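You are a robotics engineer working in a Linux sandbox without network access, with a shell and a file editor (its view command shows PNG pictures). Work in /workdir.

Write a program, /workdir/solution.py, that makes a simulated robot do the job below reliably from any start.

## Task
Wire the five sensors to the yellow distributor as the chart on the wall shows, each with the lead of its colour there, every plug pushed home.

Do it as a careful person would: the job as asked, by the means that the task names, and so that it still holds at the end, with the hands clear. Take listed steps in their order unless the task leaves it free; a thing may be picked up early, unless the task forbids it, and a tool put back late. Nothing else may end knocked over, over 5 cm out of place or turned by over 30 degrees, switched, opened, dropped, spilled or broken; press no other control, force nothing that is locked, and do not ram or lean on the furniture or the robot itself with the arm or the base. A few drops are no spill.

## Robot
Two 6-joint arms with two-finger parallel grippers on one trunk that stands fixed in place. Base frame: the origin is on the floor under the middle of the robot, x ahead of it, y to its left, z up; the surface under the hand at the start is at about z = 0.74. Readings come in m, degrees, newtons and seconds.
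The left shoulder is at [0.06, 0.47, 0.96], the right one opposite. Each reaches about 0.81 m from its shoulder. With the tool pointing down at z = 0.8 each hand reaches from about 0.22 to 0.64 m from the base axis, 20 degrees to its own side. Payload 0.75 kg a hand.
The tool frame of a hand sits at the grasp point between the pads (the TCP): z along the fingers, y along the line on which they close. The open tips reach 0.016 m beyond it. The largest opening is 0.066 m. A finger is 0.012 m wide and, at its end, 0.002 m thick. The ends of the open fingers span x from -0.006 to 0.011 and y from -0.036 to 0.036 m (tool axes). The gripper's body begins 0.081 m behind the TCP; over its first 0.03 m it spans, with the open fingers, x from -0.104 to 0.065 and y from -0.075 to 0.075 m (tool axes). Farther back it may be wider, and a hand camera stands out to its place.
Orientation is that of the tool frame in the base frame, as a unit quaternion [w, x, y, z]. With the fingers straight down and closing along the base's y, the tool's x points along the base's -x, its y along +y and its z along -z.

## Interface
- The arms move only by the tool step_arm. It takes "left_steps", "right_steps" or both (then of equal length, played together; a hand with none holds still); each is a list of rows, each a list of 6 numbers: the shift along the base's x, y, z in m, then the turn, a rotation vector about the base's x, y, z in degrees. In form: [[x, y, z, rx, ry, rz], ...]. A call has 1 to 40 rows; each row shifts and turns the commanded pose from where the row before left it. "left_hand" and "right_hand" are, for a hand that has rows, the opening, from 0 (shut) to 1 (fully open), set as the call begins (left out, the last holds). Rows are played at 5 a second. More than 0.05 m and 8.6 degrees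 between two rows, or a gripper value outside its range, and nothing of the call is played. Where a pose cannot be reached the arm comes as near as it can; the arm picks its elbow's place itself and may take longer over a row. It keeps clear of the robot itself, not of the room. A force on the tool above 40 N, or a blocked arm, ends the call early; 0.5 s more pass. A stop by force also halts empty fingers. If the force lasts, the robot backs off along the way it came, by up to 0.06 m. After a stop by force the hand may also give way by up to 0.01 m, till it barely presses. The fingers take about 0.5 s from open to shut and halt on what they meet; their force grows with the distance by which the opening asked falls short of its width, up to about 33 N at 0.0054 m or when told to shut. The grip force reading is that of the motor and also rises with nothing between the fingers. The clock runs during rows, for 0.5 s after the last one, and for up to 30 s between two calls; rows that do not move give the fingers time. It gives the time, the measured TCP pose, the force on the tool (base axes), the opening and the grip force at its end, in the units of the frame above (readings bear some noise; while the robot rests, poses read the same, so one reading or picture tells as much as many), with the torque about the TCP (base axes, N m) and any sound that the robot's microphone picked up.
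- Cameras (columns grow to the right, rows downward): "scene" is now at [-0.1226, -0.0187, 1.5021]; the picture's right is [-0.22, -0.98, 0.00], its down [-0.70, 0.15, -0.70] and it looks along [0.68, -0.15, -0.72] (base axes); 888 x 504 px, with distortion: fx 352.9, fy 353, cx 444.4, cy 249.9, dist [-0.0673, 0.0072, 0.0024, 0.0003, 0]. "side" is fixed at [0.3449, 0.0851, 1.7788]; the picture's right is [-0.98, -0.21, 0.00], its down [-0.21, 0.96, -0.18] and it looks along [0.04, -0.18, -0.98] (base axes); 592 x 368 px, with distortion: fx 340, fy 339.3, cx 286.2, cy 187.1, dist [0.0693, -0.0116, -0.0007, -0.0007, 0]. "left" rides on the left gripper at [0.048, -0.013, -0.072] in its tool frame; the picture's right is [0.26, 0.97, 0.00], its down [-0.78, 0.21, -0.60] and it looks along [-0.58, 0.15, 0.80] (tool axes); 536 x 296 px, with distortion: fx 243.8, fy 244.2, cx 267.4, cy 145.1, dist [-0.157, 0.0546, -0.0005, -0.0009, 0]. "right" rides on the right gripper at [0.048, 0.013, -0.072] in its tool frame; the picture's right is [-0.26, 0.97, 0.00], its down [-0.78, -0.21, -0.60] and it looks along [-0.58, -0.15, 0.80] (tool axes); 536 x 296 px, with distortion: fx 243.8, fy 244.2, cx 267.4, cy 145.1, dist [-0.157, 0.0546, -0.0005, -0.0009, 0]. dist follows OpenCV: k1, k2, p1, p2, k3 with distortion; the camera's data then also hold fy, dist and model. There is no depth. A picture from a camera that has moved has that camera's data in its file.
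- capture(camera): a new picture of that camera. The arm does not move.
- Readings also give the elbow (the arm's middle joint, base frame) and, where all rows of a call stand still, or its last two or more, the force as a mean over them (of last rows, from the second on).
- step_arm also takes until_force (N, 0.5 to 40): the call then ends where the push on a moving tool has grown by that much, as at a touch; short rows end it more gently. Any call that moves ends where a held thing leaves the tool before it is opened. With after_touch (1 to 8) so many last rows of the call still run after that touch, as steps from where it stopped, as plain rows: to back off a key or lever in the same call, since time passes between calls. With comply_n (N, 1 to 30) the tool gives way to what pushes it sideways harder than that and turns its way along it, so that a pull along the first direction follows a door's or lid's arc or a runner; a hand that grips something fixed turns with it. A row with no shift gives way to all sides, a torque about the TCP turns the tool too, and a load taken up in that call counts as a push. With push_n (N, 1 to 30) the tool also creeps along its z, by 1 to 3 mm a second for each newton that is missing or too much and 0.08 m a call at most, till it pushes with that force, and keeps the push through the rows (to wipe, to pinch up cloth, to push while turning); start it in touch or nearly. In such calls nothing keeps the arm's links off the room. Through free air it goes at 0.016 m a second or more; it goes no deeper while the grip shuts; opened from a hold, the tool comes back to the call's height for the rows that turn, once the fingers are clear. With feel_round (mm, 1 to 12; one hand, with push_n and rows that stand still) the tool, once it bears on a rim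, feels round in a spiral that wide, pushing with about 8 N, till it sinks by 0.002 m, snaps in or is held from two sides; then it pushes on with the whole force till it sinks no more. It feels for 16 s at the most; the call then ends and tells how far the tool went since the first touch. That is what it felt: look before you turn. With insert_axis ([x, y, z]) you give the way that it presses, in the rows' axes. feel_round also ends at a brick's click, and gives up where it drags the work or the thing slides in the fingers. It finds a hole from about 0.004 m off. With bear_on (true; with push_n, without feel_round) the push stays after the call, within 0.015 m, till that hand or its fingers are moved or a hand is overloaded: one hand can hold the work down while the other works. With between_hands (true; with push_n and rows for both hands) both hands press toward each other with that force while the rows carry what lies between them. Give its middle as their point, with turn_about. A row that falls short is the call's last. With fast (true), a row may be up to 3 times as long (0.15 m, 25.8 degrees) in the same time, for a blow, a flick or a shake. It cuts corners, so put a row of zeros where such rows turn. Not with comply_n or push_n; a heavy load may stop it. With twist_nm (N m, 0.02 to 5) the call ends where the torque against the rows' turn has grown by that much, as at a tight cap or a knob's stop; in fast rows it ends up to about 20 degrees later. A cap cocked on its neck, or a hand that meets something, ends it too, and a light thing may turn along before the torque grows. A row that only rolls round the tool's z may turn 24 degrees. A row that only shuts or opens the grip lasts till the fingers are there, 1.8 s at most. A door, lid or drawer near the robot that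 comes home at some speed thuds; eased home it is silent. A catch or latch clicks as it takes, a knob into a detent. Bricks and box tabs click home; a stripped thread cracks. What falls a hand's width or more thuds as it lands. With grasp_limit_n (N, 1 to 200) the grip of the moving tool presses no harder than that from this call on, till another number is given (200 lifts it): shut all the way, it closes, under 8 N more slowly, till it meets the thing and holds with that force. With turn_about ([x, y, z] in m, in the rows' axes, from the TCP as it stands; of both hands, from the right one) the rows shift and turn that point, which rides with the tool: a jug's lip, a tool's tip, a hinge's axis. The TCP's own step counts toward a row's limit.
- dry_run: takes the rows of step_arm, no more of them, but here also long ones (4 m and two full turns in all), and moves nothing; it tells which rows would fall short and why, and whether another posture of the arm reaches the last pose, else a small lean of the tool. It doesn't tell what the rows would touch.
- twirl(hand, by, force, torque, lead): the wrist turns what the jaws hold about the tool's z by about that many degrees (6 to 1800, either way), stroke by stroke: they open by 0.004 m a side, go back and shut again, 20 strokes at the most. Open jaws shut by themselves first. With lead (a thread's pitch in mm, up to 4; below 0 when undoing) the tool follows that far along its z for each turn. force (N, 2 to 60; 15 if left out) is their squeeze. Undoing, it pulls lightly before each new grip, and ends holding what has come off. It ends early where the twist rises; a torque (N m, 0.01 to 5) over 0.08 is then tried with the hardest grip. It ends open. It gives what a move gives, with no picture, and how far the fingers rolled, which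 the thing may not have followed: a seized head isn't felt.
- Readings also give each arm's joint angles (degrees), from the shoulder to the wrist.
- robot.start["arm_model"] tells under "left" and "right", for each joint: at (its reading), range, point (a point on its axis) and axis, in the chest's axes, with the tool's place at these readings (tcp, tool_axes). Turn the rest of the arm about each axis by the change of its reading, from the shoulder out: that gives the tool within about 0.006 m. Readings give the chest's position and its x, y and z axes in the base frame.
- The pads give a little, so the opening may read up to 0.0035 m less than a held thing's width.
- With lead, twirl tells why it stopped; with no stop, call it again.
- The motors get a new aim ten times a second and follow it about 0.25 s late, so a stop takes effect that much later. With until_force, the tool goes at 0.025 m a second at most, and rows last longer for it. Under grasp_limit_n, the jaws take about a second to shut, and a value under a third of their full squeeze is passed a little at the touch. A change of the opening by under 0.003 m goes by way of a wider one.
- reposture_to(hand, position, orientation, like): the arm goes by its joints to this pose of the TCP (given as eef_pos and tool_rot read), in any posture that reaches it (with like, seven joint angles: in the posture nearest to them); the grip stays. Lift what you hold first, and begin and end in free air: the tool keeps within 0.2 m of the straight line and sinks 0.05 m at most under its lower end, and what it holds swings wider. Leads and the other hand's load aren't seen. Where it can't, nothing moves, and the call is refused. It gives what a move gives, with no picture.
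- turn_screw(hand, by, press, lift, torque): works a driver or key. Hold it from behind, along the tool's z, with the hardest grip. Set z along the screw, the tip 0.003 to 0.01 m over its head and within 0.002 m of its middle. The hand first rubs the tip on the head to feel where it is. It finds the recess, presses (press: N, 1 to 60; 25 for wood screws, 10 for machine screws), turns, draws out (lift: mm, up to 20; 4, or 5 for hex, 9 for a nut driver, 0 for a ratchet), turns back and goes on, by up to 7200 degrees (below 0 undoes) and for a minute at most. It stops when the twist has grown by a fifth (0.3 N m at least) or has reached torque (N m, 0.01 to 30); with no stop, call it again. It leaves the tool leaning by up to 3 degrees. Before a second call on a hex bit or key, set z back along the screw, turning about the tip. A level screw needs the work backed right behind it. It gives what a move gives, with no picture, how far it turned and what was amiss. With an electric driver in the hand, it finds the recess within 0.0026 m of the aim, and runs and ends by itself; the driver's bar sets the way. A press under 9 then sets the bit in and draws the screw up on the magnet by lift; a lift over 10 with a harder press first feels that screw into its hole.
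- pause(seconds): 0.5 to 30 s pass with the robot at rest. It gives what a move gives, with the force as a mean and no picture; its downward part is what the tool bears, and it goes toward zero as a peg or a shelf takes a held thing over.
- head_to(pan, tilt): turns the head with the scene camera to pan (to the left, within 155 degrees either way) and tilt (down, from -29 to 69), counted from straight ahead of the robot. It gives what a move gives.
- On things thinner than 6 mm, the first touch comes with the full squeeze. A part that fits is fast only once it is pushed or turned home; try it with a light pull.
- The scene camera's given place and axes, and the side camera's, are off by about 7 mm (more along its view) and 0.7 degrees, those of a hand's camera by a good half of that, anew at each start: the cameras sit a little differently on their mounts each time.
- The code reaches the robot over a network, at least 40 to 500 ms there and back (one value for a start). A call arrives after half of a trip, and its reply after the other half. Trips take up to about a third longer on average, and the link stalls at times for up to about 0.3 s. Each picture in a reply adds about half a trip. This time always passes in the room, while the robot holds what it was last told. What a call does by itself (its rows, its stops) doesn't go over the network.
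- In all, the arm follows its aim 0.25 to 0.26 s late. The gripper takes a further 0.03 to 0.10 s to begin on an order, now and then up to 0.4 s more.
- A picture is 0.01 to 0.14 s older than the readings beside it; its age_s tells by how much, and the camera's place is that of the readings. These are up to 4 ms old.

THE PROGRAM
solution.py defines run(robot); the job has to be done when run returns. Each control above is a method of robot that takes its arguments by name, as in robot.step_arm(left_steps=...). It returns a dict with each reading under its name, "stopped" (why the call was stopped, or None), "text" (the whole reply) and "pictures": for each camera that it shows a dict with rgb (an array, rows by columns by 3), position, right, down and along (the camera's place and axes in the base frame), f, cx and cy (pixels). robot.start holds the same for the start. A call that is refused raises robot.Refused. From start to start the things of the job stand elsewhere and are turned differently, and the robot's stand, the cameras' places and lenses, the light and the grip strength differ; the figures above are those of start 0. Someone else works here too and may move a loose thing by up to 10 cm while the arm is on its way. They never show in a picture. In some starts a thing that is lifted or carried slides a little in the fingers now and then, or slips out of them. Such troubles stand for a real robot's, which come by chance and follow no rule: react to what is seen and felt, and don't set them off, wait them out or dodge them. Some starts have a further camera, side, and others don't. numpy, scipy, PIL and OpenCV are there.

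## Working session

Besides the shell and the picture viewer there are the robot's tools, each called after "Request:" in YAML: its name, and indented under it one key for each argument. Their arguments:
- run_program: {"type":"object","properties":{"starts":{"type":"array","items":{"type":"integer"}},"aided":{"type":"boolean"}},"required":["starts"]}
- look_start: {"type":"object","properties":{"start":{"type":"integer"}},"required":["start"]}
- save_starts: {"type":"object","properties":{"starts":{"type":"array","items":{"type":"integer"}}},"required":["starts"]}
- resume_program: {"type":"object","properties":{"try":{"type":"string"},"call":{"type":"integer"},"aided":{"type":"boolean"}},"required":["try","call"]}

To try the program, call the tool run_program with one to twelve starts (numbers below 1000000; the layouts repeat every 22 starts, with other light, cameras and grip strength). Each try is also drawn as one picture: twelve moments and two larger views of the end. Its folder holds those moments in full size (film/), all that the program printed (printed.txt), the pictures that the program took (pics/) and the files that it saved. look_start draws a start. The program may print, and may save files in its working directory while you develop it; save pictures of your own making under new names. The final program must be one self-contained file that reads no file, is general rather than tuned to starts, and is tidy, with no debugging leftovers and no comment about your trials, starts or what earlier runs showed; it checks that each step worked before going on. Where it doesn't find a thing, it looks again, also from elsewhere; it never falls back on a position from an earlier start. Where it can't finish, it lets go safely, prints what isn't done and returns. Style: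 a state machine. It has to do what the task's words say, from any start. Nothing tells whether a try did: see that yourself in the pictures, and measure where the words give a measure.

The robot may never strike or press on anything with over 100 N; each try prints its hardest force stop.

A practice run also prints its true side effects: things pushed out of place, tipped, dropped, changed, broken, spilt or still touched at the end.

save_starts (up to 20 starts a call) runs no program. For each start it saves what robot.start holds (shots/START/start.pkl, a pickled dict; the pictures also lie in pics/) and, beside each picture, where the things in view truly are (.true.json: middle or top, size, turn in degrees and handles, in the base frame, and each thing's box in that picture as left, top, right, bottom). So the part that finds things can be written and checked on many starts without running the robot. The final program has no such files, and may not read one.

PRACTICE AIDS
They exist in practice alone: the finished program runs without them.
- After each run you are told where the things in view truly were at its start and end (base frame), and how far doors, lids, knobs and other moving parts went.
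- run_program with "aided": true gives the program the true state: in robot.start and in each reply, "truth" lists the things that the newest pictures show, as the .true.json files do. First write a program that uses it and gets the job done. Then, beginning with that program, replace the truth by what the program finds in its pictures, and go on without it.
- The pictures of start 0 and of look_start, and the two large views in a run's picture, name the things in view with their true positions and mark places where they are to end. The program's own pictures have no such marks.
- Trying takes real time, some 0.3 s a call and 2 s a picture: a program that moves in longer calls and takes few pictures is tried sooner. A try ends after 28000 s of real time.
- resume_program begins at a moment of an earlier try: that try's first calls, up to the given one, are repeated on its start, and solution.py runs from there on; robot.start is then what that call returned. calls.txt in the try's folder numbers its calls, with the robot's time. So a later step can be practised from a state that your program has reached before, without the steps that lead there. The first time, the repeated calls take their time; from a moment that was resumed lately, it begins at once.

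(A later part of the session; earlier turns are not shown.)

```bash
cd /workdir && cat src/5_skills.py src/6_plan.py
```

```text
# ---------------------------------------------------------------- handling plugs

SLANT = np.radians(42)
FINGER_END = np.array([0.0, 0.0, 0.016])
GRIP_OPENING, NARROW_OPENING = 0.026, 0.02
SEAT_DEPTH = 0.0107
EASED_GRIP, FULL_GRIP = 4, 200
DOWNWARD = [0, 0, -1]


@dataclass
class Grip:
    """A way to take a lying plug: the fingers lean toward its tip; the camera is on the tip's side unless flipped."""
    arm: Arm
    lean: float = SLANT
    flipped: bool = False
    skew: float = 0.0

    def pose(self, plugs):
        yaw = np.arctan2(plugs.direction[..., 1], plugs.direction[..., 0]) + self.skew
        axes = tool_axes(yaw, self.lean) if self.flipped else tool_axes(yaw + np.pi, -self.lean)
        station = GRIP_STATION + 0.004 * (np.sin(SLANT) - abs(np.sin(self.lean)))
        finger_end = plugs.at(station) + 0.006 * (abs(np.sin(self.lean)) - 1) * UP
        return finger_end - axes @ FINGER_END, axes

    def joints(self, plugs, height=0.0):
        tcp, axes = self.pose(plugs)
        return inverse(self.arm.side, tcp + height * UP, axes)

    def ease(self, plugs):
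        """How comfortably the arm can grip there and lift again, up to 1; negative where it can't."""
        joints = np.stack([self.joints(plugs), self.joints(plugs, 0.05)])
        ease = np.array(np.minimum(joint_room(joints).min(0) / 0.25, 1))
        reached = ease > -0.5
        space = self.arm.cell.room.clearance(self.arm.side, joints[:, reached], GRIP_OPENING).min(0)
        ease[reached] = np.minimum(ease[reached], (space - 0.001) / 0.008)
        return ease.clip(-1, 1)

    def blocked(self, plug):
        """Whether a finger would come down on the panel's plate while the plug lies lower."""
        tcp, axes = self.pose(plug)
        ends = tcp + (FINGER_END + grid([-0.005, 0.005], [-GRIP_OPENING / 2, GRIP_OPENING / 2], [0])) @ axes.T
        return plug.at(GRIP_STATION)[2] < LYING_Z + 0.005 and self.arm.cell.room.off_plate(ends).min() < 0.002

    def squared(self):
        return replace(self, skew=0.0)

    def aim(self):
        """Where a plug that lies flat is in the tool's axes when the fingers are about to shut."""
        plug = Plug(np.zeros(3), heading(0.0))
        return plug.to_tool(*self.squared().pose(plug))

    def hold(self):
        """Where the plug is held: the squeeze draws it a little deeper between the fingers."""
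        aim = self.aim()
        return Plug(aim.tip + 0.0025 * (UP @ self.squared().pose(Plug(np.zeros(3), heading(0.0)))[1]), aim.direction)


def upright_axes(held, azimuth):
    """Tool axes, facing the azimuth, in which the held plug points straight down."""
    axes = tool_axes(0.0, np.arctan2(held.direction[0], held.direction[2]))
    roll = Rotation.from_rotvec(np.cross(axes @ held.direction, -UP)).as_matrix()
    return rot_z(azimuth) @ roll @ axes


def insertion_options(arm, held, socket):
    """Azimuths from which the arm could push the held plug into the socket, and the ease of each."""
    room = arm.cell.room
    azimuths = np.radians(np.arange(-130, 131, 5))
    axes = upright_axes(held, azimuths)
    seated = room.socket(socket) - SEAT_DEPTH * UP - axes @ held.tip
    tcps = [seated - back * axes[..., 2] for back in (0.0, 0.02, 0.045)] + [seated + 0.04 * UP]
    joints = inverse(arm.side, np.stack(tcps), axes)
    space = room.clearance(arm.side, joints[:3], 0.016).min(0)
    return azimuths, np.minimum(np.minimum(joint_room(joints).min(0) / 0.35, (space + 0.003) / 0.016), 1)


def insertion_tangle(arm, held, socket, azimuths):
    """How much the hand would be among other cables when it has pushed the plug in from each azimuth."""
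    room, axes = arm.cell.room, upright_axes(held, azimuths)
    seated = inverse(arm.side, room.socket(socket) - SEAT_DEPTH * UP - axes @ held.tip, axes)
    return room.tangle(arm.side, seated, NARROW_OPENING)


def plug_near(cell, view, colour, expected, within):
    """The plug of this colour that the picture shows near the expected one."""
    middle = expected.at(GRIP_STATION)
    found = cell.room.plugs_in(view, colour, middle - within - 0.025, middle + within + 0.025)
    guesses = [expected] + [plug for plug in found[:2] if length(plug.at(GRIP_STATION) - middle) < within]
    plugs = [fit_lying(view, guess) for guess in guesses]
    layers = surface_layers(view)
    tints = [colour_score(view, layers, colour, plug.tip[None], plug.direction[None])[0] for plug in plugs]
    print("near", [(round(float(plug.score), 2), round(float(tint), 2)) for plug, tint in zip(plugs, tints)])
    best = np.argmax([plug.score + 2 * tint for plug, tint in zip(plugs, tints)])
    if tints[best] < 0.15:
        raise Setback(f"the {colour} plug is not where it was expected")
    return plugs[best]


def approach_plug(grip, colour, plug):
    """Brings the open fingers just over the plug, guided by the hand's camera; gives the plug as seen last."""
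    arm = grip.arm
    for _ in range(3):
        nearby = length((arm.pose()[0] - plug.tip)[:2]) < 0.07
        arm.travel(grip.joints(plug, 0.03), floor=0.79 if nearby else 0.91, opening=0.042)
        before, plug = plug, plug_near(arm.cell, arm.look(), colour, plug, 0.06)
        if grip.ease(plug) < -0.4:
            raise Setback(f"the {colour} plug lies awkwardly for this grip")
        if length(plug.tip - before.tip) < 0.02:
            break
    tcp, axes = grip.pose(plug)
    arm.settle(tcp + 0.008 * UP, axes, 0.002, opening=GRIP_OPENING)
    return plug


def shut_on_plug(grip, colour, plug):
    """Sets the fingers down beside the plug, checks by sight and shuts them; gives the plug's place in the hand."""
    arm, aim = grip.arm, grip.aim()
    for last in (False, True):
        arm.touch_down(0.026)
        plug = plug_near(arm.cell, arm.look(), colour, plug, 0.03)
        seen = plug.to_tool(*arm.pose())
        error = seen.at(GRIP_STATION) - aim.at(GRIP_STATION)
        along, above = error @ aim.direction, -(arm.pose()[1] @ error)[2]
        askew = abs(np.arcsin(seen.direction[1]))
        print("grip error", np.array([along, error[1], above]) * 1e3, np.degrees(askew), np.degrees(plug.direction[2]))
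        if (np.abs([along, error[1], max(above, 0)]) < ([0.007] * 3 if last else [0.0035, 0.007, 0.005])).all() and askew < 0.7:
            break
        if last:
            raise Setback(f"the fingers don't get round the {colour} plug")
        arm.shift(0.015 * UP, stride=0.005)
        tcp, axes = grip.pose(plug)
        arm.settle(tcp + 0.012 * UP, axes, 0.002)
    arm.hold(4, opening=0.0)
    print("width", arm.read("width"))
    if not 0.009 < arm.read("width") < 0.013:
        raise Setback(f"the fingers missed the {colour} plug")
    arm.holding = True
    direction = unit(seen.direction * [1, 0, 1])
    return Plug(grip.hold().at(GRIP_STATION) + (GRIP_STATION + along) * direction, direction)


def held_plug(arm, view, held):
    """Where the plug sits in the fingers now, allowing that it has slid or turned since it was held so."""
    tcp, axes = arm.pose()
    closing = axes[:, 1]
    expected = held.from_tool(tcp, axes)

    def fit(guess, doubt):
        ray = unit(guess.at(GRIP_STATION) - view.position)
        return fit_plug(view, guess, [doubt * guess.direction, doubt * ray, 0.0007 * closing],
                        [40 * doubt * closing, 0.015 * np.cross(closing, guess.direction)])

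    def moved(slide, pivot):
        direction = Rotation.from_rotvec(pivot * closing).apply(expected.direction)
        return Plug(expected.at(GRIP_STATION) + (GRIP_STATION + slide) * direction, direction)

    fits = [fit(moved(slide, 0.0), 0.004) for slide in (0.0, -0.007, 0.007)]
    if max(plug.score for plug in fits) < 1.4:
        fits += [fit(moved(slide, pivot), 0.004) for slide, pivot in grid([-0.012, 0.0], [-0.95, -0.5, 0.5])]
    return fit(max(fits, key=lambda plug: plug.score - 4 * length(plug.tip - expected.tip)), 0.002).to_tool(tcp, axes)


def stands_out(held):
    """How far the held plug's tip is beyond the fingers, along the plug."""
    return (held.tip - FINGER_END) @ held.direction


def seen_mouths(view, sockets):
    """Where the picture shows the mouths of the sockets, by how much they are all off, and which show as empty."""
    steps = 0.001 * grid(np.arange(-8, 9), np.arange(-8, 9), [0])
    scores = ring_score(view, sockets[:, None] + steps) - 10 * length(steps)
    centres, scores = centre_rings(view, sockets + steps[scores.argmax(1)])
    shown = (scores > 0.45) & (length(sockets - view.position) < 0.34)
    rays = unit(centres - view.position)
    across = np.eye(3) - rays[:, :, None] * rays[:, None]
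    errors = 0.003 * length(sockets - view.position)
    shift = np.zeros(3)
    for tolerance in (0.004, 0.0015, 0.0007):
        misses = length(turned(across, centres - sockets - shift))
        weighted = across * (shown / (1 + (misses / tolerance) ** 2) ** 2 / errors ** 2)[:, None, None]
        prior = np.diag(np.array([0.003, 0.003, 0.0015]) ** -2)
        shift = np.linalg.solve(weighted.sum(0) + prior, turned(weighted, centres - sockets).sum(0))
    return centres, shift, shown & (misses < 0.0015)


def clear_mouths(view, room):
    """The mouths, as this picture shows them, of those sockets in which it would show a plug well."""
    sockets = room.socket(slice(None))
    mouths, _, shown = seen_mouths(view, sockets)
    shown &= view.sees(mouths[:, None] + np.linspace(0, 0.03, 4)[:, None] * UP).all(1)
    print("mouths", np.flatnonzero(shown), length(sockets - view.position)[shown] * 100)
    return {socket: mouths[socket] for socket in np.flatnonzero(shown & (length(sockets - view.position) < 0.3))}


def look_unchanged(before, now, sockets):
    """Which sockets look the same in two pictures that were taken from one place."""
    def change(points):
        first, second = (np.log(view.sample(points, cv2.GaussianBlur(view.image, (0, 0), 0.7)) + 20)
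                         for view in (before, now))
        return second - first

    exposure = np.median(change(level_grid(sockets.min(0) - 0.03, sockets.max(0) + 0.03, 0.76, 0.004)), axis=(0, 1))
    over_sockets = sockets[:, None] + grid([0.0], np.linspace(-0.004, 0.004, 5), np.linspace(0.0, 0.024, 7))
    return length(change(over_sockets) - exposure).mean(1) < 0.17


def is_home(looks, presses):
    """Whether these pairs of a view and the mouth in it show a plug all the way in; each press allows a little more."""
    if not looks:
        return presses > 0
    height, clearness = standing_height(looks)
    emptiness = max(centre_rings(view, mouth[None], [0.0004])[1][0] for view, mouth in looks)
    print("   standing", looks[0][1][:2], len(looks), height * 1e3, clearness, emptiness)
    return emptiness < 0.5 and clearness > 1.1 - 0.1 * presses and height < 0.0011 + 0.0004 * presses


def line_up(arm, held, socket, azimuth):
    """Looks at the plug and its socket together from just over it; gives the plug's place in the hand and the mouth."""
    sockets = arm.cell.room.socket(slice(None))
    mouth = sockets[socket]
    for height in (0.01, 0.0075):
        axes = upright_axes(held, azimuth)
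        arm.settle(mouth + height * UP - axes @ held.tip, axes, 0.002)
        view = arm.look()
        before, held = held, held_plug(arm, view, held)
        _, shift, shown = seen_mouths(view, sockets)
        print("low look", shift * 1e3, np.flatnonzero(shown), (held.tip - before.tip) * 1e3, held.score)
        mouth = sockets[socket] + shift
        if shown[socket] and length(held.tip - before.tip) < 0.003:
            break
    return held, mouth


def push_home(arm, start):
    """Lowers the held plug into the socket, feels for the hole and pushes; tells whether the plug went in.

    The start is the TCP at which the plug's tip is at the socket's mouth.
    """
    sounds, first = arm.cell.sounds, len(arm.cell.sounds)

    def depth():
        offset = start - arm.pose()[0]
        print("  depth", -offset * 1e3, arm.read("contact_force"))
        return offset[2] if length(offset[:2]) < 0.007 else -np.inf

    def snapped():
        return sounds[first:][-1:] == ["snap"]

    arm.shift(-0.016 * UP, stride=0.003, until_force=5)
    if depth() < 0.003:
        arm.hold(3, push_n=8, feel_round=4, insert_axis=DOWNWARD)
    else:
        arm.hold(3, push_n=18, feel_round=2, insert_axis=DOWNWARD)
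    if depth() < 0.0025:
        return False
    arm.hold(6, push_n=16, insert_axis=DOWNWARD)
    if not snapped():
        arm.hold(8, push_n=26, insert_axis=DOWNWARD)
    return depth() > (SEAT_DEPTH / 2 if snapped() else SEAT_DEPTH - 0.002)


def grip_standing(grip, socket, azimuth):
    """Takes a plug that stands in its socket, centred on it by sight; gives its place in the hand, or None."""
    arm, held = grip.arm, grip.hold()
    axes = upright_axes(held, azimuth)
    seated = Plug(arm.cell.room.socket(socket) - PIN_END * UP, -UP)
    tcp = arm.cell.room.socket(socket) - SEAT_DEPTH * UP - axes @ held.tip
    arm.travel(inverse(arm.side, tcp - 0.13 * axes[:, 2], axes), opening=NARROW_OPENING)
    arm.follow(sweep(arm.side, arm.joints(), inverse(arm.side, tcp - 0.04 * axes[:, 2], axes)), stride=0.02)
    arm.settle(tcp - 0.012 * axes[:, 2], axes, 0.003)
    closing = axes[:, 1]
    seen = fit_plug(arm.look(), seated, [0.0015 * closing, 0.003 * UP], [0.04 * np.cross(closing, UP)], PIN_END)
    aside = (seen.at(GRIP_STATION) - seated.at(GRIP_STATION)) @ closing
    print("standing seen", aside * 1e3, (seen.tip - seated.tip) * 1e3, seen.score)
    if seen.score > 1.1 and abs(aside) < 0.003:
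        tcp = tcp + aside * closing
    arm.settle(tcp, axes, 0.001)
    print("standing grip", (arm.pose()[0] - tcp) * 1e3)
    arm.hold(4, opening=0.0)
    print("width", arm.read("width"))
    arm.holding = 0.009 < arm.read("width") < 0.016
    return held if arm.holding else None


def let_go(arm, retreat, opening=GRIP_OPENING):
    arm.holding, arm.anchor = False, None
    arm.hold(3, opening=opening, grasp_limit_n=FULL_GRIP)
    arm.shift(retreat, stride=0.012)


def back_off(arm):
    """Lets go of a standing plug and draws the hand far back along its fingers, so that any cable slides off it."""
    let_go(arm, 0.008 * UP - 0.03 * arm.pose()[1][:, 2], NARROW_OPENING)
    tcp, axes = arm.pose()
    way = inverse(arm.side, tcp - np.linspace(0, 0.17, 18)[:, None] * axes[:, 2], axes)
    smooth = np.abs(np.diff(way, axis=0, prepend=way[:1])).max(-1) < 0.3
    free = np.logical_and.accumulate(smooth & (joint_room(way) > -0.12))
    if free.sum() > 2:
        arm.follow(way[free], stride=0.018)


def lay_flat(grip, place, floor):
    """Takes the held plug to a place on the table and sets it down with an eased grip, in which it turns flat."""
    tcp, axes = grip.pose(place)
    grip.arm.travel(grip.joints(place, 0.04), floor=floor, stride=0.025)
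    grip.arm.settle(tcp + 0.02 * UP, axes, 0.005)
    grip.arm.hold(2, grasp_limit_n=EASED_GRIP)
    print("eased", grip.arm.read("width"), grip.arm.read("gripper_force"))
    grip.arm.touch_down(0.034, tcp[2] + 0.001)


def trail(arm, start, goal):
    """Lifts a loose lead so that it hangs from the start posture, sets its free plug down and goes on to the goal."""
    tcp, axes, _ = forward(arm.side, start)
    arm.travel(start, floor=tcp[2] + 0.08, stride=0.025)
    arm.hold(6)
    onward = (forward(arm.side, goal)[0] - tcp) * [1, 1, 0]
    touched = inverse(arm.side, tcp - 0.05 * UP + 0.05 * onward, axes)
    if not np.isfinite(touched).all():
        raise Setback("the way down is out of reach")
    way = arm.route(goal, 0.0, start=touched)
    arm.follow(np.concatenate([sweep(arm.side, arm.joints(), touched), way]), stride=0.018)


# ---------------------------------------------------------------- choosing places and grips

class Planner:
    """Judges grips and places for one lead, from a picture of the table.  Each setback adds chance to its choices."""

    def __init__(self, cell, view, colour, setbacks):
        self.cell, self.room, self.view = cell, cell.room, view
        layers = surface_layers(view)
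        self.clutter = cv2.GaussianBlur((1 - layers["table"] - layers[colour]).clip(0, 1) * view.visible, (0, 0), 1.0)
        self.setbacks, self.used = setbacks, []
        self.random = np.random.default_rng(setbacks)

    def chance(self, *shape):
        return min(0.12 * self.setbacks, 0.5) * self.random.standard_normal(shape)

    def use(self, place):
        """Notes that a plug is laid here, so that the next choice differs if this doesn't help."""
        self.used.append(place.at(GRIP_STATION))
        self.setbacks += 1

    def best(self, places):
        """The best of the scored places, or None if there are none."""
        return places[(places.score + self.chance(len(places.score))).argmax()] if len(places.score) else None

    def inserters(self, socket):
        """The arms that can push a plug into the socket, with their ease."""
        eases = {arm: insertion_options(arm, Grip(arm).hold(), socket)[1].max() for arm in self.cell.arms.values()}
        return {arm: ease for arm, ease in eases.items() if ease > min(0.25, max(eases.values()) - 0.01)}

    def places(self, middles, yaws):
        """Plugs lying at these points, scored by the bare table round them."""
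        directions = heading(yaws)
        middles = np.c_[middles[:, :2], np.full(len(middles), LYING_Z)]
        places = Plug(middles + GRIP_STATION * directions, directions)
        space = np.min([self.room.table_space(places.at(station)) for station in (0.0, PLUG_LENGTH)], axis=0)
        around = middles[:, None] + 0.0075 * grid(np.arange(-3, 4), np.arange(-3, 4), [0])
        untidiness = np.minimum(4 * self.view.sample(around, self.clutter).mean(-1), 1)
        worn = sum(length(middles - spot) < 0.04 for spot in self.used)
        places.score = 40 * np.minimum(space - 0.025, 0) - 1.2 * untidiness - 0.7 * worn
        return places

    def table_places(self, anchor):
        """Places all over the table, or within the reach of a lead that is plugged in at the anchor."""
        low, high = self.room.table_corners()
        step, turn = (0.03, 20) if anchor is None else (0.015, 15)
        options = grid(np.arange(0.225, high[0], step), np.arange(low[1], high[1], step), np.radians(range(0, 360, turn)))
        usable = self.room.table_space(options) > 0.02
        if anchor is not None:
            usable &= length(options[:, :2] - self.room.socket(anchor)[:2]) < 0.21
        return self.places(options[usable], options[usable, 2])

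    @staticmethod
    def strain(places, point):
        """How much cable it takes from each plug to the point, and by what angle it bends on the way."""
        offset = (point - places.at(PLUG_LENGTH)) * [1, 1, 0]
        bend = np.arccos(np.clip(-(unit(offset) * places.direction).sum(-1), -1, 1))
        return length(offset) + 0.03 * (bend - np.sin(bend)), bend

    def prospects(self, places, socket):
        """How well plugs that come to lie about so could be taken to the socket."""
        return np.max([worth * np.mean([Grip(arm, lean, skew=skew).ease(places) for skew in (-0.3, 0.3)], axis=0)
                       + min(ease, 0.6) for arm, ease in self.inserters(socket).items()
                       for lean, worth in ((SLANT, 2.0), (0.44, 1.3), (0.09, 1.3))], axis=0)

    def landings(self, first, second):
        """Where the free plug could be laid on the way to the first socket, scored for its own way to the second."""
        yaws, radii = grid(np.radians(range(0, 360, 8)), [0.12, 0.15, 0.175]).T
        places = self.places(self.room.socket(first) + radii[:, None] * heading(yaws), yaws)
        from_edge = places.at(GRIP_STATION)[:, 0] - self.room.STAND[1][0]
        places.score += self.prospects(places, second) + 3 * radii + 30 * np.minimum(from_edge - 0.075, 0)
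        return places

    def first_merit(self, first, second, seen_at):
        """The prospects of a loose lead if it goes into this socket first; better if it needn't change hands."""
        ease = max(min(ease, 0.6) + 0.8 * (length(seen_at - SHOULDER[arm.side]) < 0.62)
                   for arm, ease in self.inserters(first).items())
        return ease + self.landings(first, second).score.max() + self.chance()

    def hanging(self, arm, spots, axes, hang):
        """Postures from which the free plug hangs just over the spots, and whether they are free."""
        joints = inverse(arm.side, spots + 0.02 * UP - hang, axes)
        return joints, np.minimum(joint_room(joints), self.room.clearance(arm.side, joints, 0.012) - 0.015) > 0

    def landing(self, arm, held, azimuth, first, second):
        """The best landing for the free plug and the posture from which to let it down."""
        places = self.landings(first, second)
        turns = np.radians([0, -25, 25, -50, 50])[:, None]
        joints, free = self.hanging(arm, places.at(-0.015), upright_axes(held, azimuth + turns),
                                    0.04 * heading(azimuth + turns) - 0.28 * UP)
        if not free.any():
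            raise Setback("there is no place for the free plug")
        merits = places.score + self.chance(len(places.score)) - 0.3 * np.abs(turns) - 99 * ~free
        turn, place = np.unravel_index(merits.argmax(), merits.shape)
        return places[place], joints[turn, place]

    def reachable(self, places, grip, joints):
        """Those places that the grip can reach, scored also by its ease and by how far the joints have to turn."""
        ease = grip.ease(places)
        places = places[ease > 0.1]
        there = grip.joints(places)
        places.score += (ease[ease > 0.1] - 0.15 * np.abs(there - joints).max(-1)
                         - 4 * self.room.tangle(grip.arm.side, there, GRIP_OPENING))
        return places

    def reseating_place(self, arm, joints, anchor, rest):
        """Where the arm can lay its plug and take it again at a slant; the lead's other end is at the rest."""
        places = self.reachable(self.table_places(anchor), Grip(arm), joints)
        needed, bend = self.strain(places, rest)
        places.score -= 0.4 * bend + (3 if anchor is None else 15) * np.maximum(needed - 0.15, 0)
        return self.best(places if anchor is None else places[needed < 0.205])

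    def handing_place(self, grip, joints, anchor, socket):
        """Where the grip can leave its plug for a better grip."""
        places = self.table_places(anchor)
        if anchor is None:
            behind = places.at(0.25)
            tcp, axes = grip.pose(places)
            free = self.hanging(grip.arm, behind, axes, -0.055 * places.direction - 0.325 * UP)[1]
            over_plate = self.room.off_plate(behind) < 0.02
            places.score += free + np.where(over_plate, -0.5, 30 * np.minimum(self.room.table_space(behind) - 0.02, 0))
        else:
            needed, bend = self.strain(places, self.room.socket(anchor))
            places.score -= bend
            places = places[(needed < 0.165) & (bend < 0.9)]
        places = self.reachable(places, grip, joints)
        places = places[np.argsort(-places.score)[:500]]
        prospects = self.prospects(places, socket)
        places.score += 1.5 * prospects
        return self.best(places[prospects > 0.4])

    def standing_grip(self, socket, leans):
        """The grip, with one of these leans, and the azimuth for taking the plug that stands in the socket."""
        options = []
        for arm, lean in product(self.cell.arms.values(), leans):
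            held = Grip(arm, lean).hold()
            azimuths, ease = insertion_options(arm, held, socket)
            merits = (np.minimum(ease, 0.7) + 0.6 * lean - 0.2 * np.abs(azimuths) + self.chance(len(ease))
                      - 1.5 * insertion_tangle(arm, held, socket, azimuths))
            options.append((merits.max(), Grip(arm, lean), azimuths[merits.argmax()]))
        return max(options, key=lambda option: option[0])[1:]

    def grips(self, plugs, socket):
        """Possible grips as (plug, grip, what has to follow), the best first."""
        inserters, options = self.inserters(socket), []
        for plug, arm, flipped, lean, skew in product(plugs, self.cell.arms.values(), (False, True),
                                                      (SLANT, 0.44, 0.09, -0.35, -0.66), (0, -0.25, 0.25, -0.48, 0.48)):
            grip = Grip(arm, lean, flipped, skew)
            ease = grip.ease(plug)
            if ease > 0.05:
                suits = arm in inserters and not flipped and lean > 0
                then, worth = ("carry", 2.4) if suits and lean == SLANT else ("reseat", 1.4) if suits else ("hand on", 0)
                merit = worth + min(ease, 0.8) + suits * min(inserters.get(arm, 0), 0.6) + 2 * plug.score
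                merit -= 1.8 * abs(skew) + 0.4 * abs(lean - 0.5) + 2 * grip.blocked(plug)
                merit -= 5 * self.room.tangle(arm.side, grip.joints(plug), GRIP_OPENING)
                options.append((merit + self.chance(), plug, grip, then))
        return [option[1:] for option in sorted(options, key=lambda option: -option[0])]
```

```bash
cd /workdir && cat src/4_motion.py
```

```text
# ---------------------------------------------------------------- moving

def box_distance(points, boxes):
    """Distance from each point to the nearest of the boxes (low, high); negative inside."""
    nearest = np.full(points.shape[:-1], np.inf)
    for low, high in boxes:
        outside = np.maximum(np.array(low) - points, points - np.array(high))
        nearest = np.minimum(nearest, length(np.maximum(outside, 0)) + np.minimum(outside.max(-1), 0))
    return nearest


class Room:
    """What lies round the arms and what they have to keep clear of."""

    STAND = ((-1, -1, 0), (0.186, 1, 0.837))
    PLATE = ((-0.05, -0.162, TABLE_Z - 0.1), (0.146, 0.162, 0.749))

    def __init__(self, calibration, table_low, table_high):
        """The table's corners are counted from the panel."""
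        self.calibration = calibration
        self.low, self.high = table_low, table_high
        self.plugged = {}

    def socket(self, socket):
        return self.calibration.from_panel(SOCKETS[socket])

    def table_corners(self):
        panel = self.calibration.values[:2]
        return np.array([0.2, panel[1] + self.low[1] - 0.05]), panel + self.high + [0, 0.02]

    def fittings(self):
        """Boxes round the distributor, the sensors and the standing plugs, counted from the panel."""
        boxes = [((0.086, -0.104, TABLE_Z), (0.133, 0.104, SOCKETS[0, 2]))]
        boxes += [((-0.026, y - 0.018, TABLE_Z), (0.017, y + 0.018, z)) for _, y, z in SOCKETS[SENSORS]]
        return boxes + [(SOCKETS[k] - [0.006, 0.006, 0.02], SOCKETS[k] + [0.006, 0.006, 0.038]) for k in self.plugged]

    def distance(self, points):
        wall = self.high[0]
        walls = [((wall, -2, 0), (2, 2, 3)), ((wall - 0.02, -2, 1.08), (2, 2, 3)),
                 ((-2, -2, 0), (2, self.low[1] - 0.03, 0.83)), ((wall - 0.2, -2, 0), (2, self.low[1] - 0.05, 1.05))]
        near_panel = box_distance(self.calibration.to_panel(points), walls + self.fittings() + [self.PLATE])
        return np.minimum(np.minimum(near_panel, box_distance(points, [self.STAND])), points[..., 2] - TABLE_Z + 0.004)

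    def off_plate(self, points):
        """Level distance from the panel's plate; negative over it."""
        return box_distance(self.calibration.to_panel(points) * [1, 1, 0] + (TABLE_Z - 0.05) * UP, [self.PLATE])

    def table_space(self, points):
        """Distance from points on the table to its edges, the robot's stand and the panel."""
        local = self.calibration.to_panel(points)
        return np.min([points[..., 0] - self.STAND[1][0], self.high[0] - local[..., 0], self.high[1] - local[..., 1],
                       local[..., 1] - self.low[1], self.off_plate(points)], axis=0)

    def clearance(self, side, joints, opening):
        """Free space round the hand and forearm at each of these postures."""
        joints = np.nan_to_num(joints)
        centres, radii = arm_spheres(side, joints, opening)
        # The robot shuns its own stand by its readings, whatever their errors.
        as_read = arm_spheres(side, joints - self.calibration.joint_errors(side, joints), opening)[0]
        return (np.minimum(self.distance(centres), box_distance(as_read, [self.STAND])) - radii).min(-1)

    def tangle(self, side, joints, opening):
        """What share of the hand is among the cables of the finished leads at each of these postures."""
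        leads = [(a, b) for a, b in product(self.plugged, repeat=2) if a < b and self.plugged[a] == self.plugged[b]]
        arches = [(spot - 0.03, spot + [0.03, 0.03, 0.095]) for ends in leads
                  for spot in np.linspace(*SOCKETS[list(ends)], 4)]
        centres, radii = arm_spheres(side, np.nan_to_num(joints), opening)
        return np.clip((radii - box_distance(self.calibration.to_panel(centres), arches)) / 0.03, 0, 1).mean(-1)

    def plugs_in(self, view, colour, low, high):
        """The plugs of this colour that the picture shows lying within the rectangle, the likeliest first."""
        for box in self.fittings() + [((-0.05, -0.162, TABLE_Z), self.PLATE[1])] * (colour == "grey"):
            view.hide(self.calibration.from_panel(grid(*np.transpose(box))))
        table_low, table_high = self.table_corners()
        edge = np.array(self.STAND[1])
        shadow = edge[0] + (edge[0] - view.position[0]) * (edge[2] - LYING_Z) / max(view.position[2] - edge[2], 0.01)
        table_low[0] = max(table_low[0], shadow + 0.005)
        plugs = lying_plugs(view, colour, np.maximum(low[:2], table_low), np.minimum(high[:2], table_high))
        return [self.resting(view, plug) for plug in plugs]

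    def traces(self, view, colour):
        """Where a picture from afar suggests plugs of this colour, or failing that its cable."""
        low, high = self.table_corners()
        low = np.array([0.24, low[1]])
        plugs = self.plugs_in(view, colour, low, high)
        points = level_grid(low + [0.01, 0.08], high - [0.015, 0.05], LYING_Z, 0.002)
        amount = cv2.GaussianBlur(view.sample(points, surface_layers(view)[colour] * view.visible), (0, 0), 15)
        densest = points.reshape(-1, 3)[amount.argmax()]
        return [plug.at(GRIP_STATION) for plug in plugs[:2] if plug.score > 0.3] + [densest]

    def resting(self, view, plug):
        """Lifts the ends of a plug, taken to lie on the table, along the lines of sight where the plate is there."""
        ends = np.array([plug.at(0.012), plug.at(0.034)])
        lifted = ends + (view.position - ends) * (self.PLATE[1][2] - TABLE_Z) / (view.position[2] - LYING_Z)
        front, rear = np.where(self.off_plate(lifted)[:, None] < 0, lifted, ends)
        return Plug(front + 0.012 * unit(front - rear), unit(front - rear), plug.score)


class Arm:
    """One arm.  Poses and joint angles given to it and by it are true ones, corrected by the calibration."""

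    def __init__(self, cell, side):
        self.cell, self.side = cell, side
        self.holding = False
        self.anchor = None

    def read(self, name):
        return self.cell.readings[f"{self.side}_{name}"]

    def read_joints(self):
        sign = -1 if self.side == "left" else 1
        return np.radians(np.delete(self.read("joint angles"), 2) * [sign, 1, 1, sign, 1, sign])

    def errors(self, joints):
        return self.cell.calibration.joint_errors(self.side, joints)

    def joints(self):
        return self.read_joints() + self.errors(self.read_joints())

    def pose(self):
        tcp, axes, _ = forward(self.side, self.joints())
        return tcp + self.read("eef_pos") - forward(self.side, self.read_joints())[0], axes

    def play(self, rows, opening=None, **options):
        """Plays rows; tells whether they were stopped."""
        if opening is not None:
            options[f"{self.side}_hand"] = opening / FULL_OPENING
        parts = np.maximum(length(rows[:, :3]) / 0.048, length(rows[:, 3:]) / 8.4).astype(int) + 1
        rows = np.repeat(rows / parts[:, None], parts, axis=0)
        for first in range(0, len(rows), 40):
            options[f"{self.side}_steps"] = rows[first:first + 40].tolist()
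            stopped = self.cell.call("step_arm", **options)["stopped"]
            if self.holding and self.read("width") < 0.007:
                self.holding = False
                raise Setback(f"the plug slipped out of the {self.side} hand")
            if stopped:
                return True
        return False

    def hold(self, rows, opening=None, **options):
        return self.play(np.zeros((rows, 6)), opening, **options)

    def shift(self, offset, stride=0.02, **options):
        count = int(length(offset) / stride) + 1
        return self.play(np.tile(np.concatenate([offset / count, np.zeros(3)]), (count, 1)), **options)

    def rows(self, way, stride=0.035):
        return rows_along(self.side, way - self.errors(way), stride)

    def follow(self, way, stride=0.035, **options):
        if self.play(self.rows(way, stride), **options):
            raise Setback(f"the {self.side} arm was stopped on its way")

    def touch_down(self, reach, level=np.inf):
        """Goes down till the hand, or what it holds, bears on something; short of the level it presses harder first."""
        for force in (5, 5, 5, 8, 12):
            before = self.pose()[0][2]
            stopped = self.shift(-reach * UP, stride=0.004, until_force=force)
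            height = self.pose()[0][2]
            if stopped and before - height < 0.002 and height < level:
                return
            reach = 0.012 + max(height - level, 0)
        if not stopped:
            raise Setback(f"the {self.side} hand found nothing to rest on")

    def raised(self, joints, height, back=0.0):
        """The posture with the TCP as far toward this height, and back toward the robot, as the arm gets it."""
        tcp, axes, _ = forward(self.side, joints)
        trials = inverse(self.side, tcp + np.linspace(1, 0, 6)[:, None] * [-back, 0, max(height - tcp[2], 0)], axes)
        usable = (joint_room(trials) > -0.15) & (np.abs(trials - joints).max(-1) < 1.5)
        return trials[usable.argmax()] if usable.any() else joints

    def detours(self, start, goal, floor):
        """Postures to go through so that the hand rises to the floor's height before it crosses, plain ones first."""
        for height, back in grid([floor, floor + 0.05, floor - 0.04], [0.0, 0.05]):
            first, last = self.raised(start, height, back), self.raised(goal, height, back)
            yield first, last
            yield first, self.raised(sweep(self.side, first, last, 3)[1], height + 0.03, 0.05), last
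        random = np.random.default_rng(0)
        for scatter in np.linspace(0.1, 0.6, 120):
            first, last = (self.raised(joints, floor - random.uniform(0, 0.1), random.uniform(-0.03, 0.08))
                           for joints in (start, goal))
            middle = first + random.uniform(0.2, 0.8) * (last - first) + scatter * random.standard_normal(6)
            if joint_room(middle) > 0 and forward(self.side, middle)[0][2] > floor - 0.06:
                yield first, middle, last

    def free_ways(self, start, goal, floor):
        """Ways to the goal that are free and on which a lead that is plugged in at the anchor stays slack."""
        width, room = self.read("width"), self.cell.room
        at_ends = room.clearance(self.side, np.array([start, goal]), width)
        for stops in self.detours(start, goal, floor):
            stops = (start, *stops, goal)
            way = np.concatenate([sweep(self.side, a, b, 30) for a, b in zip(stops, stops[1:])])
            tcp = forward(self.side, way)[0]
            spans = np.zeros(2) if self.anchor is None else length(tcp - self.anchor)
            needed = np.min([ends - 0.003 + 0.1 * length(tcp - tcp[k]) for k, ends in zip((0, -1), at_ends)], axis=0)
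            if (spans.max() < max(spans[0], spans[-1], 0.24) + 0.012
                    and (room.clearance(self.side, way, width) > np.minimum(needed, 0.012)).all()):
                yield way

    def route(self, goal, floor, start=None):
        """The plainest free way to the goal, unless one of the next few brushes much less cable."""
        if not np.isfinite(goal).all():
            raise Setback(f"the pose is out of the {self.side} arm's reach")
        best, least = None, np.inf
        for way in islice(self.free_ways(self.joints() if start is None else start, goal, floor), 8):
            brushing = length(np.diff(way, axis=0)) @ self.cell.room.tangle(self.side, way[1:], self.read("width"))
            if brushing < 0.75 * least:
                best, least = way, brushing
            if least < 0.003:
                break
        if best is None:
            raise Setback(f"there is no free way for the {self.side} arm")
        return best

    def travel(self, goal, floor=0.95, stride=0.035, **options):
        """Goes to a posture by a free way; after a stop it tries once more, slowly."""
        if self.play(self.rows(self.route(goal, floor), stride), **options):
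            self.follow(self.route(goal, floor), stride / 2, **options)

    def rest_joints(self):
        return inverse(self.side, np.array([0.3, SHOULDER[self.side][1], 1.03]), tool_axes(0.0, 0.0))

    def rest(self):
        if np.abs(self.joints() - self.rest_joints()).max() > 0.1:
            self.travel(self.rest_joints())

    def settle(self, tcp, axes, tolerance, **options):
        """Comes down on a pose closely.

        Friction leaves each joint behind its aim, but always by the same amount when it arrives from the same side.
        So the arm backs up and comes down again with its aim corrected, until it is there.
        """
        goal = inverse(self.side, tcp, axes)
        rise = inverse(self.side, tcp + 0.012 * UP, axes) - goal
        if not np.isfinite(rise).all() or np.abs(goal - self.joints()).max() > 1.2:
            raise Setback(f"the pose is out of the {self.side} arm's reach")
        above = goal + np.copysign(np.maximum(np.abs(rise), np.radians([0.9, 0.6, 0.8, 1.5, 1.5, 1.5])), rise)
        for attempt in range(4):
            here, turn = self.pose()
            if attempt and length(here - tcp) < tolerance and np.abs(turn - axes).max() < 0.02:
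                break
            now = self.joints()
            stops = np.concatenate([np.linspace(now, above, int(length(tcp - here) / 0.015) + 2),
                                    np.linspace(above, goal, 4)[1:]])
            rows = rows_between(*forward(self.side, stops - self.errors(stops))[:2])
            rows[0, :3] -= here - forward(self.side, now)[0]
            if self.play(np.concatenate([rows, np.zeros((1, 6))]), **options):
                raise Setback(f"the {self.side} hand met something")

    def mount(self, view):
        """Where the readings put the camera of this picture, in the tool's axes."""
        tcp, axes, _ = forward(self.side, self.read_joints())
        return (view.position - tcp) @ axes, axes.T @ view.axes

    def look(self):
        """A picture from the hand's camera, with the camera's true place."""
        view = View(self.cell.call("capture", camera=self.side)["pictures"][self.side])
        view.mount = self.mount(view)
        view.position, view.axes = self.cell.calibration.camera(self.side, self.read_joints(), view.mount)
        hide_fingers(view, *self.pose(), self.read("width"))
        return view

    def viewpoints(self, target, distances, tilts, aim):
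        """Free postures from which the camera sees the target along the aim (tool axes): joints, tilts, distances."""
        options = grid(np.radians(np.arange(-180, 180, 15)), np.radians(tilts), distances)
        axes = tool_axes(options[:, 0], options[:, 1])
        mirror = np.array([1, -1 if self.side == "left" else 1, 1])
        in_tool = mirror * ([0.048, 0.013, -0.072] + options[:, 2:] * unit(np.array(aim)))
        tcp = target - turned(axes, in_tool)
        joints = inverse(self.side, tcp, axes)
        usable = np.flatnonzero((joint_room(joints) > 0.02) & (tcp[:, 2] > TABLE_Z + 0.05))
        usable = usable[self.cell.room.clearance(self.side, joints[usable], FULL_OPENING) > 0.025]
        return joints[usable], options[usable, 1], options[usable, 2]


class Cell:
    """The robot with what it knows of its surroundings."""

    def __init__(self, robot):
        self.robot = robot
        self.readings = robot.start
        self.arms = {side: Arm(self, side) for side in SIDES}
        self.calibration = Calibration(np.zeros(2), 0.0)
        self.room = None
        self.sounds = []

    def call(self, name, **arguments):
        try:
            reply = getattr(self.robot, name)(**arguments)
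        except self.robot.Refused as refusal:
            raise Setback(f"{name} was refused: {refusal}") from refusal
        if "left_eef_pos" in reply:
            self.readings = reply
        self.sounds += [sound for sound in ("snap", "pop") if sound in str(reply.get("heard"))]
        return reply

    def use(self, arm):
        """Gets the other arm out of the way."""
        for other in self.arms.values():
            if other is not arm:
                other.rest()

    def scene(self, pan, tilt):
        """A picture from the head, moved by the error with which the head first saw the panel."""
        self.call("head_to", pan=pan, tilt=tilt)
        view = View(self.call("capture", camera="scene")["pictures"]["scene"])
        view.position[:2] += (self.calibration.values - self.calibration.guess)[:2]
        return view

    def overview(self):
        """A picture of the table from the head, with both arms out of the way."""
        self.use(None)
        return self.scene(-6, 48)

    def look_from(self, arm, joints):
        self.use(arm)
        arm.travel(joints, opening=FULL_OPENING)
        arm.hold(1)
        return arm.look()

    def look_down(self, spot, tilt):
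        """A picture of a spot on the table from the hand that gets there most easily with about this tilt, or None."""
        options = []
        for arm in self.arms.values():
            joints, tilts, distances = arm.viewpoints(spot, [0.22, 0.27], range(-40, 41, 16), (-0.44, -0.13, 0.89))
            costs = (2 * np.abs(tilts - tilt) + 0.4 * length(joints - arm.joints()) - 2 * distances
                     + 30 * self.room.tangle(arm.side, joints, FULL_OPENING))
            options += zip(costs, [arm] * len(costs), joints)
        return self.look_from(*min(options, key=lambda option: option[0])[1:]) if options else None

    def lookouts(self):
        """Arms and postures for oblique pictures of both rows of sockets, with the hand over the cables to come."""
        wanted = [(SOCKETS[PORTS].mean(0), bearing, 0.91) for bearing in (-0.5, 0.0, 0.5)]
        wanted += [(SOCKETS[k], bearing, 0.86) for k in (7, 9) for bearing in (-0.35, 0.35)]
        chosen = []
        for place, bearing, lowest in wanted:
            spot, options = self.calibration.from_panel(place + 0.012 * UP), []
            for arm in self.arms.values():
                joints, tilts, distances = arm.viewpoints(spot, np.arange(0.18, 0.3, 0.015), [18, 24, 30, 36],
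                                                          (-0.31, -0.09, 0.95))
                tcp, axes, _ = forward(arm.side, joints)
                costs = (3 * length(unit(axes[..., 2] * [1, 1, 0]) - heading(bearing)) - np.sin(tilts + 0.3) / distances
                         + 60 * np.maximum(lowest - tcp[:, 2], 0) - np.minimum(joint_room(joints), 0.3))
                options += zip(costs, [arm] * len(costs), joints)
            chosen += [min(options, key=lambda option: option[0])[1:]] if options else []
        return sorted(chosen, key=lambda lookout: lookout[0].side)

    def survey(self):
        """Finds the panel and the table; gives the wiring on the chart."""
        for arm in self.arms.values():
            arm.follow(sweep(arm.side, arm.joints(), arm.rest_joints()), opening=FULL_OPENING)
        for pan, tilt in ((-6, 46), (-6, 36), (10, 50), (-22, 50), (0, 58)):
            view = self.scene(pan, tilt)
            distributor = find_distributor(view)
            if distributor is None:
                continue
            middle, along = distributor
            yaw = np.arctan2(-along[0], along[1])
            panel_at = middle - 0.1 * heading(yaw)
            low, high = find_table(view, panel_at)
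            wiring = read_chart(view, high[0], panel_at[1])
            if wiring:
                self.calibration = Calibration(panel_at, yaw)
                self.room = Room(self.calibration, low - panel_at[:2], high - panel_at[:2])
                return wiring
        raise Setback("the distributor or the chart can't be seen")

    def calibrate(self, arm):
        """Looks at the sockets from postures that differ as much as they can, until enough pictures agree."""
        middle = self.calibration.from_panel(np.array([0.055, 0.0, 0.775]))
        joints, tilts, _ = arm.viewpoints(middle, [0.19, 0.24, 0.3], [-35, -15, 5, 20, 35, 50], (-0.36, -0.1, 0.93))
        chosen = [np.argmin(np.abs(tilts) + 0.2 * length(joints - arm.joints()))]
        weighted = joints * [1.5, 1.5, 1.5, 1, 1.5, 0.6]
        while len(chosen) < min(14, len(joints)):
            chosen.append(length(weighted[:, None] - weighted[chosen]).min(1).argmax())
        for batch in (chosen[:1], chosen[1:8], chosen[8:]):
            while batch and self.calibration.agreeing(arm.side) < 7:
                nearest = min(batch, key=lambda k: length(joints[k] - arm.joints()))
                batch.remove(nearest)
                arm.travel(joints[nearest], floor=0.88)
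                arm.hold(1)
                view = arm.look()
                rings = find_rings(view, self.calibration.from_panel(SOCKETS))
                self.calibration.add(Sighting(arm.side, arm.read_joints(), view.mount, rings))
        arm.rest()
        if self.calibration.agreeing(arm.side) < 5:
            raise Setback(f"the {arm.side} camera doesn't find the sockets")
```

```bash
cd /workdir && for s in 11 15 16; do echo "=== $s"; grep -n "Setback\|Not done\|LOOSE" runs/018_start$s/log.txt | cut -c1-170; done; cat dev/rec.py dev/devrun.py
```

```text
=== 11
98:[203 418]  LOOSE [(1, 15, 3)]
149:[281 561] Setback: the grey plug is not where it was expected.
184:[330 655] Setback: the right arm was stopped on its way.
231:[406 818] Setback: the grey plug lies awkwardly for this grip.
297:[510 1036] Setback: the grey plug lies awkwardly for this grip.
342:[577 1188]  LOOSE [(1, 15, 4)]
365:[606 1248]  LOOSE [(1, 15, 4)]
390:[644 1325]  LOOSE [(1, 15, 1), (7, 15, 3)]
413:[674 1389]  LOOSE [(1, 15, 1), (7, 15, 3)]
426:[705 1448] Not done: the yellow lead is not plugged in at both ends.
427:[705 1448] Not done: the orange lead is not plugged in at both ends.
428:[705 1448] Not done: the black lead is not plugged in at both ends.
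=== 15
35:[102 193]  LOOSE [(7, 15, 3)]
73:[162 307]  LOOSE [(7, 15, 4)]
96:[189 362]  LOOSE [(7, 15, 4)]
136:[251 484]  LOOSE [(7, 15, 3)]
159:[285 552]  LOOSE [(7, 15, 4)]
240:[417 789]  LOOSE [(7, 15, 3)]
278:[468 898] Setback: no plug of the orange lead is found where it can be gripped.
319:[519 1014] Setback: no plug of the orange lead is found where it can be gripped.
361:[572 1134] Setback: no plug of the orange lead is found where it can be gripped.
402:[621 1233] Setback: no plug of the black lead is found where it can be gripped.
443:[670 1335] Setback: no plug of the black lead is found where it can be gripped.
484:[719 1440] Setback: no plug of the black lead is found where it can be gripped.
485:[720 1446] Not done: the orange lead is not plugged in at both ends.
486:[720 1446] Not done: the black lead is not plugged in at both ends.
=== 16
46:[123 232] Setback: the left hand found nothing to rest on.
69:[160 301] Setback: the left hand found nothing to rest on.
338:[566 1158] Setback: the yellow plug is not where it was expected.
367:[598 1230] Setback: the yellow plug lies awkwardly for this grip.
368:[601 1239] Not done: the yellow lead is not plugged in at both ends.
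369:[601 1239] Not done: the orange lead is not plugged in at both ends.
370:[601 1239] Not done: the black lead is not plugged in at both ends.
import pickle as _pk, time as _tm, traceback as _tb, builtins as _bi, re as _re, datetime as _dt
np.set_printoptions(precision=3,suppress=True,linewidth=200)
_log=None; _rec=None; WALL_LIMIT=3300
def _now(): return _dt.datetime.now().timestamp()
_t0=_now()
class _Out(BaseException): pass
def print(*a):
    s=' '.join(map(str,a)); s=_re.sub(r'np\.\w+\(([^()]*)\)',r'\1',s).replace('array','').replace('tip=','').replace('direction=','')
    s=_re.sub(r'(\d\.\d{3})\d+',r'\1',s); s=_re.sub(r' +',' ',s)
    _bi.print('[%d %.0f]'%(len(_rec.log),_rec.clock),s,file=_log,flush=True)
class Rec:
    def __init__(s,r): s.r=r; s.start=r.start; s.Refused=r.Refused; s.log=[]; s.clock=0; s.truth=r.start.get('truth'); s.extra={}
    def __getattr__(s,n):
        def f(**k):
            if _now()-_t0>WALL_LIMIT or s.clock>2*WALL_LIMIT or len(s.log)>1500: raise _Out()
            r=getattr(s.r,n)(**k); s.clock=r.get('clock',s.clock); s.truth=r.get('truth',s.truth)
            s.log.append((n,k,{a:b for a,b in r.items() if a!='pictures'}))
            x=' | '.join(l for l in r['text'].split('\n') if not l.startswith(("stops so far",'clock','left_','right_','chest','head pan','left joints','right joints')))
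            x=x.replace('; the commanded pose is now the measured one','').replace(' hand)',')').replace('tool went since the first touch','went').replace('approached as far as the arm can','')
            if n=='step_arm' and x and 'changed by as much' not in x: print('     >',x[:300])
            return r
        return f
def recorded(fn):
    def run(robot):
        global _log,_rec,_t0
        _t0=_now()
        _log=open('log.txt','w'); _rec=Rec(robot)
        try: fn(_rec); print('END')
        except _Out: print('WATCHDOG')
        except Exception: _tb.print_exc(file=_log); _bi.print('CRASH')
        finally:
            print('wall %.0f cpu %.0f'%(_now()-_t0,_tm.process_time())); _pk.dump((_rec.log,_rec.extra),open('log.pkl','wb'))
    return run
MOST_SETBACKS=10
def _wrap(name):
    f=getattr(Job,name)
    def g(self,*a):
        print('==',name,self.colour,self.socket,'' if name!='choose' else 'wall %.0f cpu %.0f'%(_now()-_t0,_tm.process_time()))
        _rec.extra.setdefault('states',[]).append((len(_rec.log),name,self.colour,self.socket,self.anchor,dict(self.room.plugged) if self.room else {},self.cell.calibration.values.copy(),self.held and (self.held.tip,self.held.direction)))
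        if self.room: _rec.extra['room']=(self.room.low,self.room.high); _rec.extra['guess']=self.cell.calibration.guess
        r=f(self,*a)
        if name in('release','hand_on') and _rec.truth and self.colour:
            print('   truth',[(t['centre'],t.get('yaw'),t.get('tilt')) for t in _rec.truth if t['name']==self.colour+' plug'])
        if name in('release','press','inspect') and _rec.truth:
            bad=[(k,round((t['centre'][2]-SOCKETS[k,2])*1e3),t.get('tilt')) for k,col in self.room.plugged.items() for t in _rec.truth if t['name']==col+' plug' and length(np.array(t['centre'])-self.room.socket(k)-0.013*UP)<0.03 and (t['centre'][2]-SOCKETS[k,2]>0.0145 or t.get('tilt',0)>5)]
            if bad: print('   LOOSE',bad)
        if name=='memorise': _rec.extra['lookouts']=[(a.side,j,m) for a,j,m in self.lookouts]
        if name=='calibrate': print(self.cell.calibration.values[:4],[self.cell.calibration.agreeing(s) for s in SIDES],len(self.cell.calibration.sightings))
        return r
    g.__name__=name
    setattr(Job,name,g)
for _n in ('survey calibrate memorise choose find plan take reseat hand_on carry insert release unplug inspect press recover'.split()): _wrap(_n)
run=recorded(run)
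```

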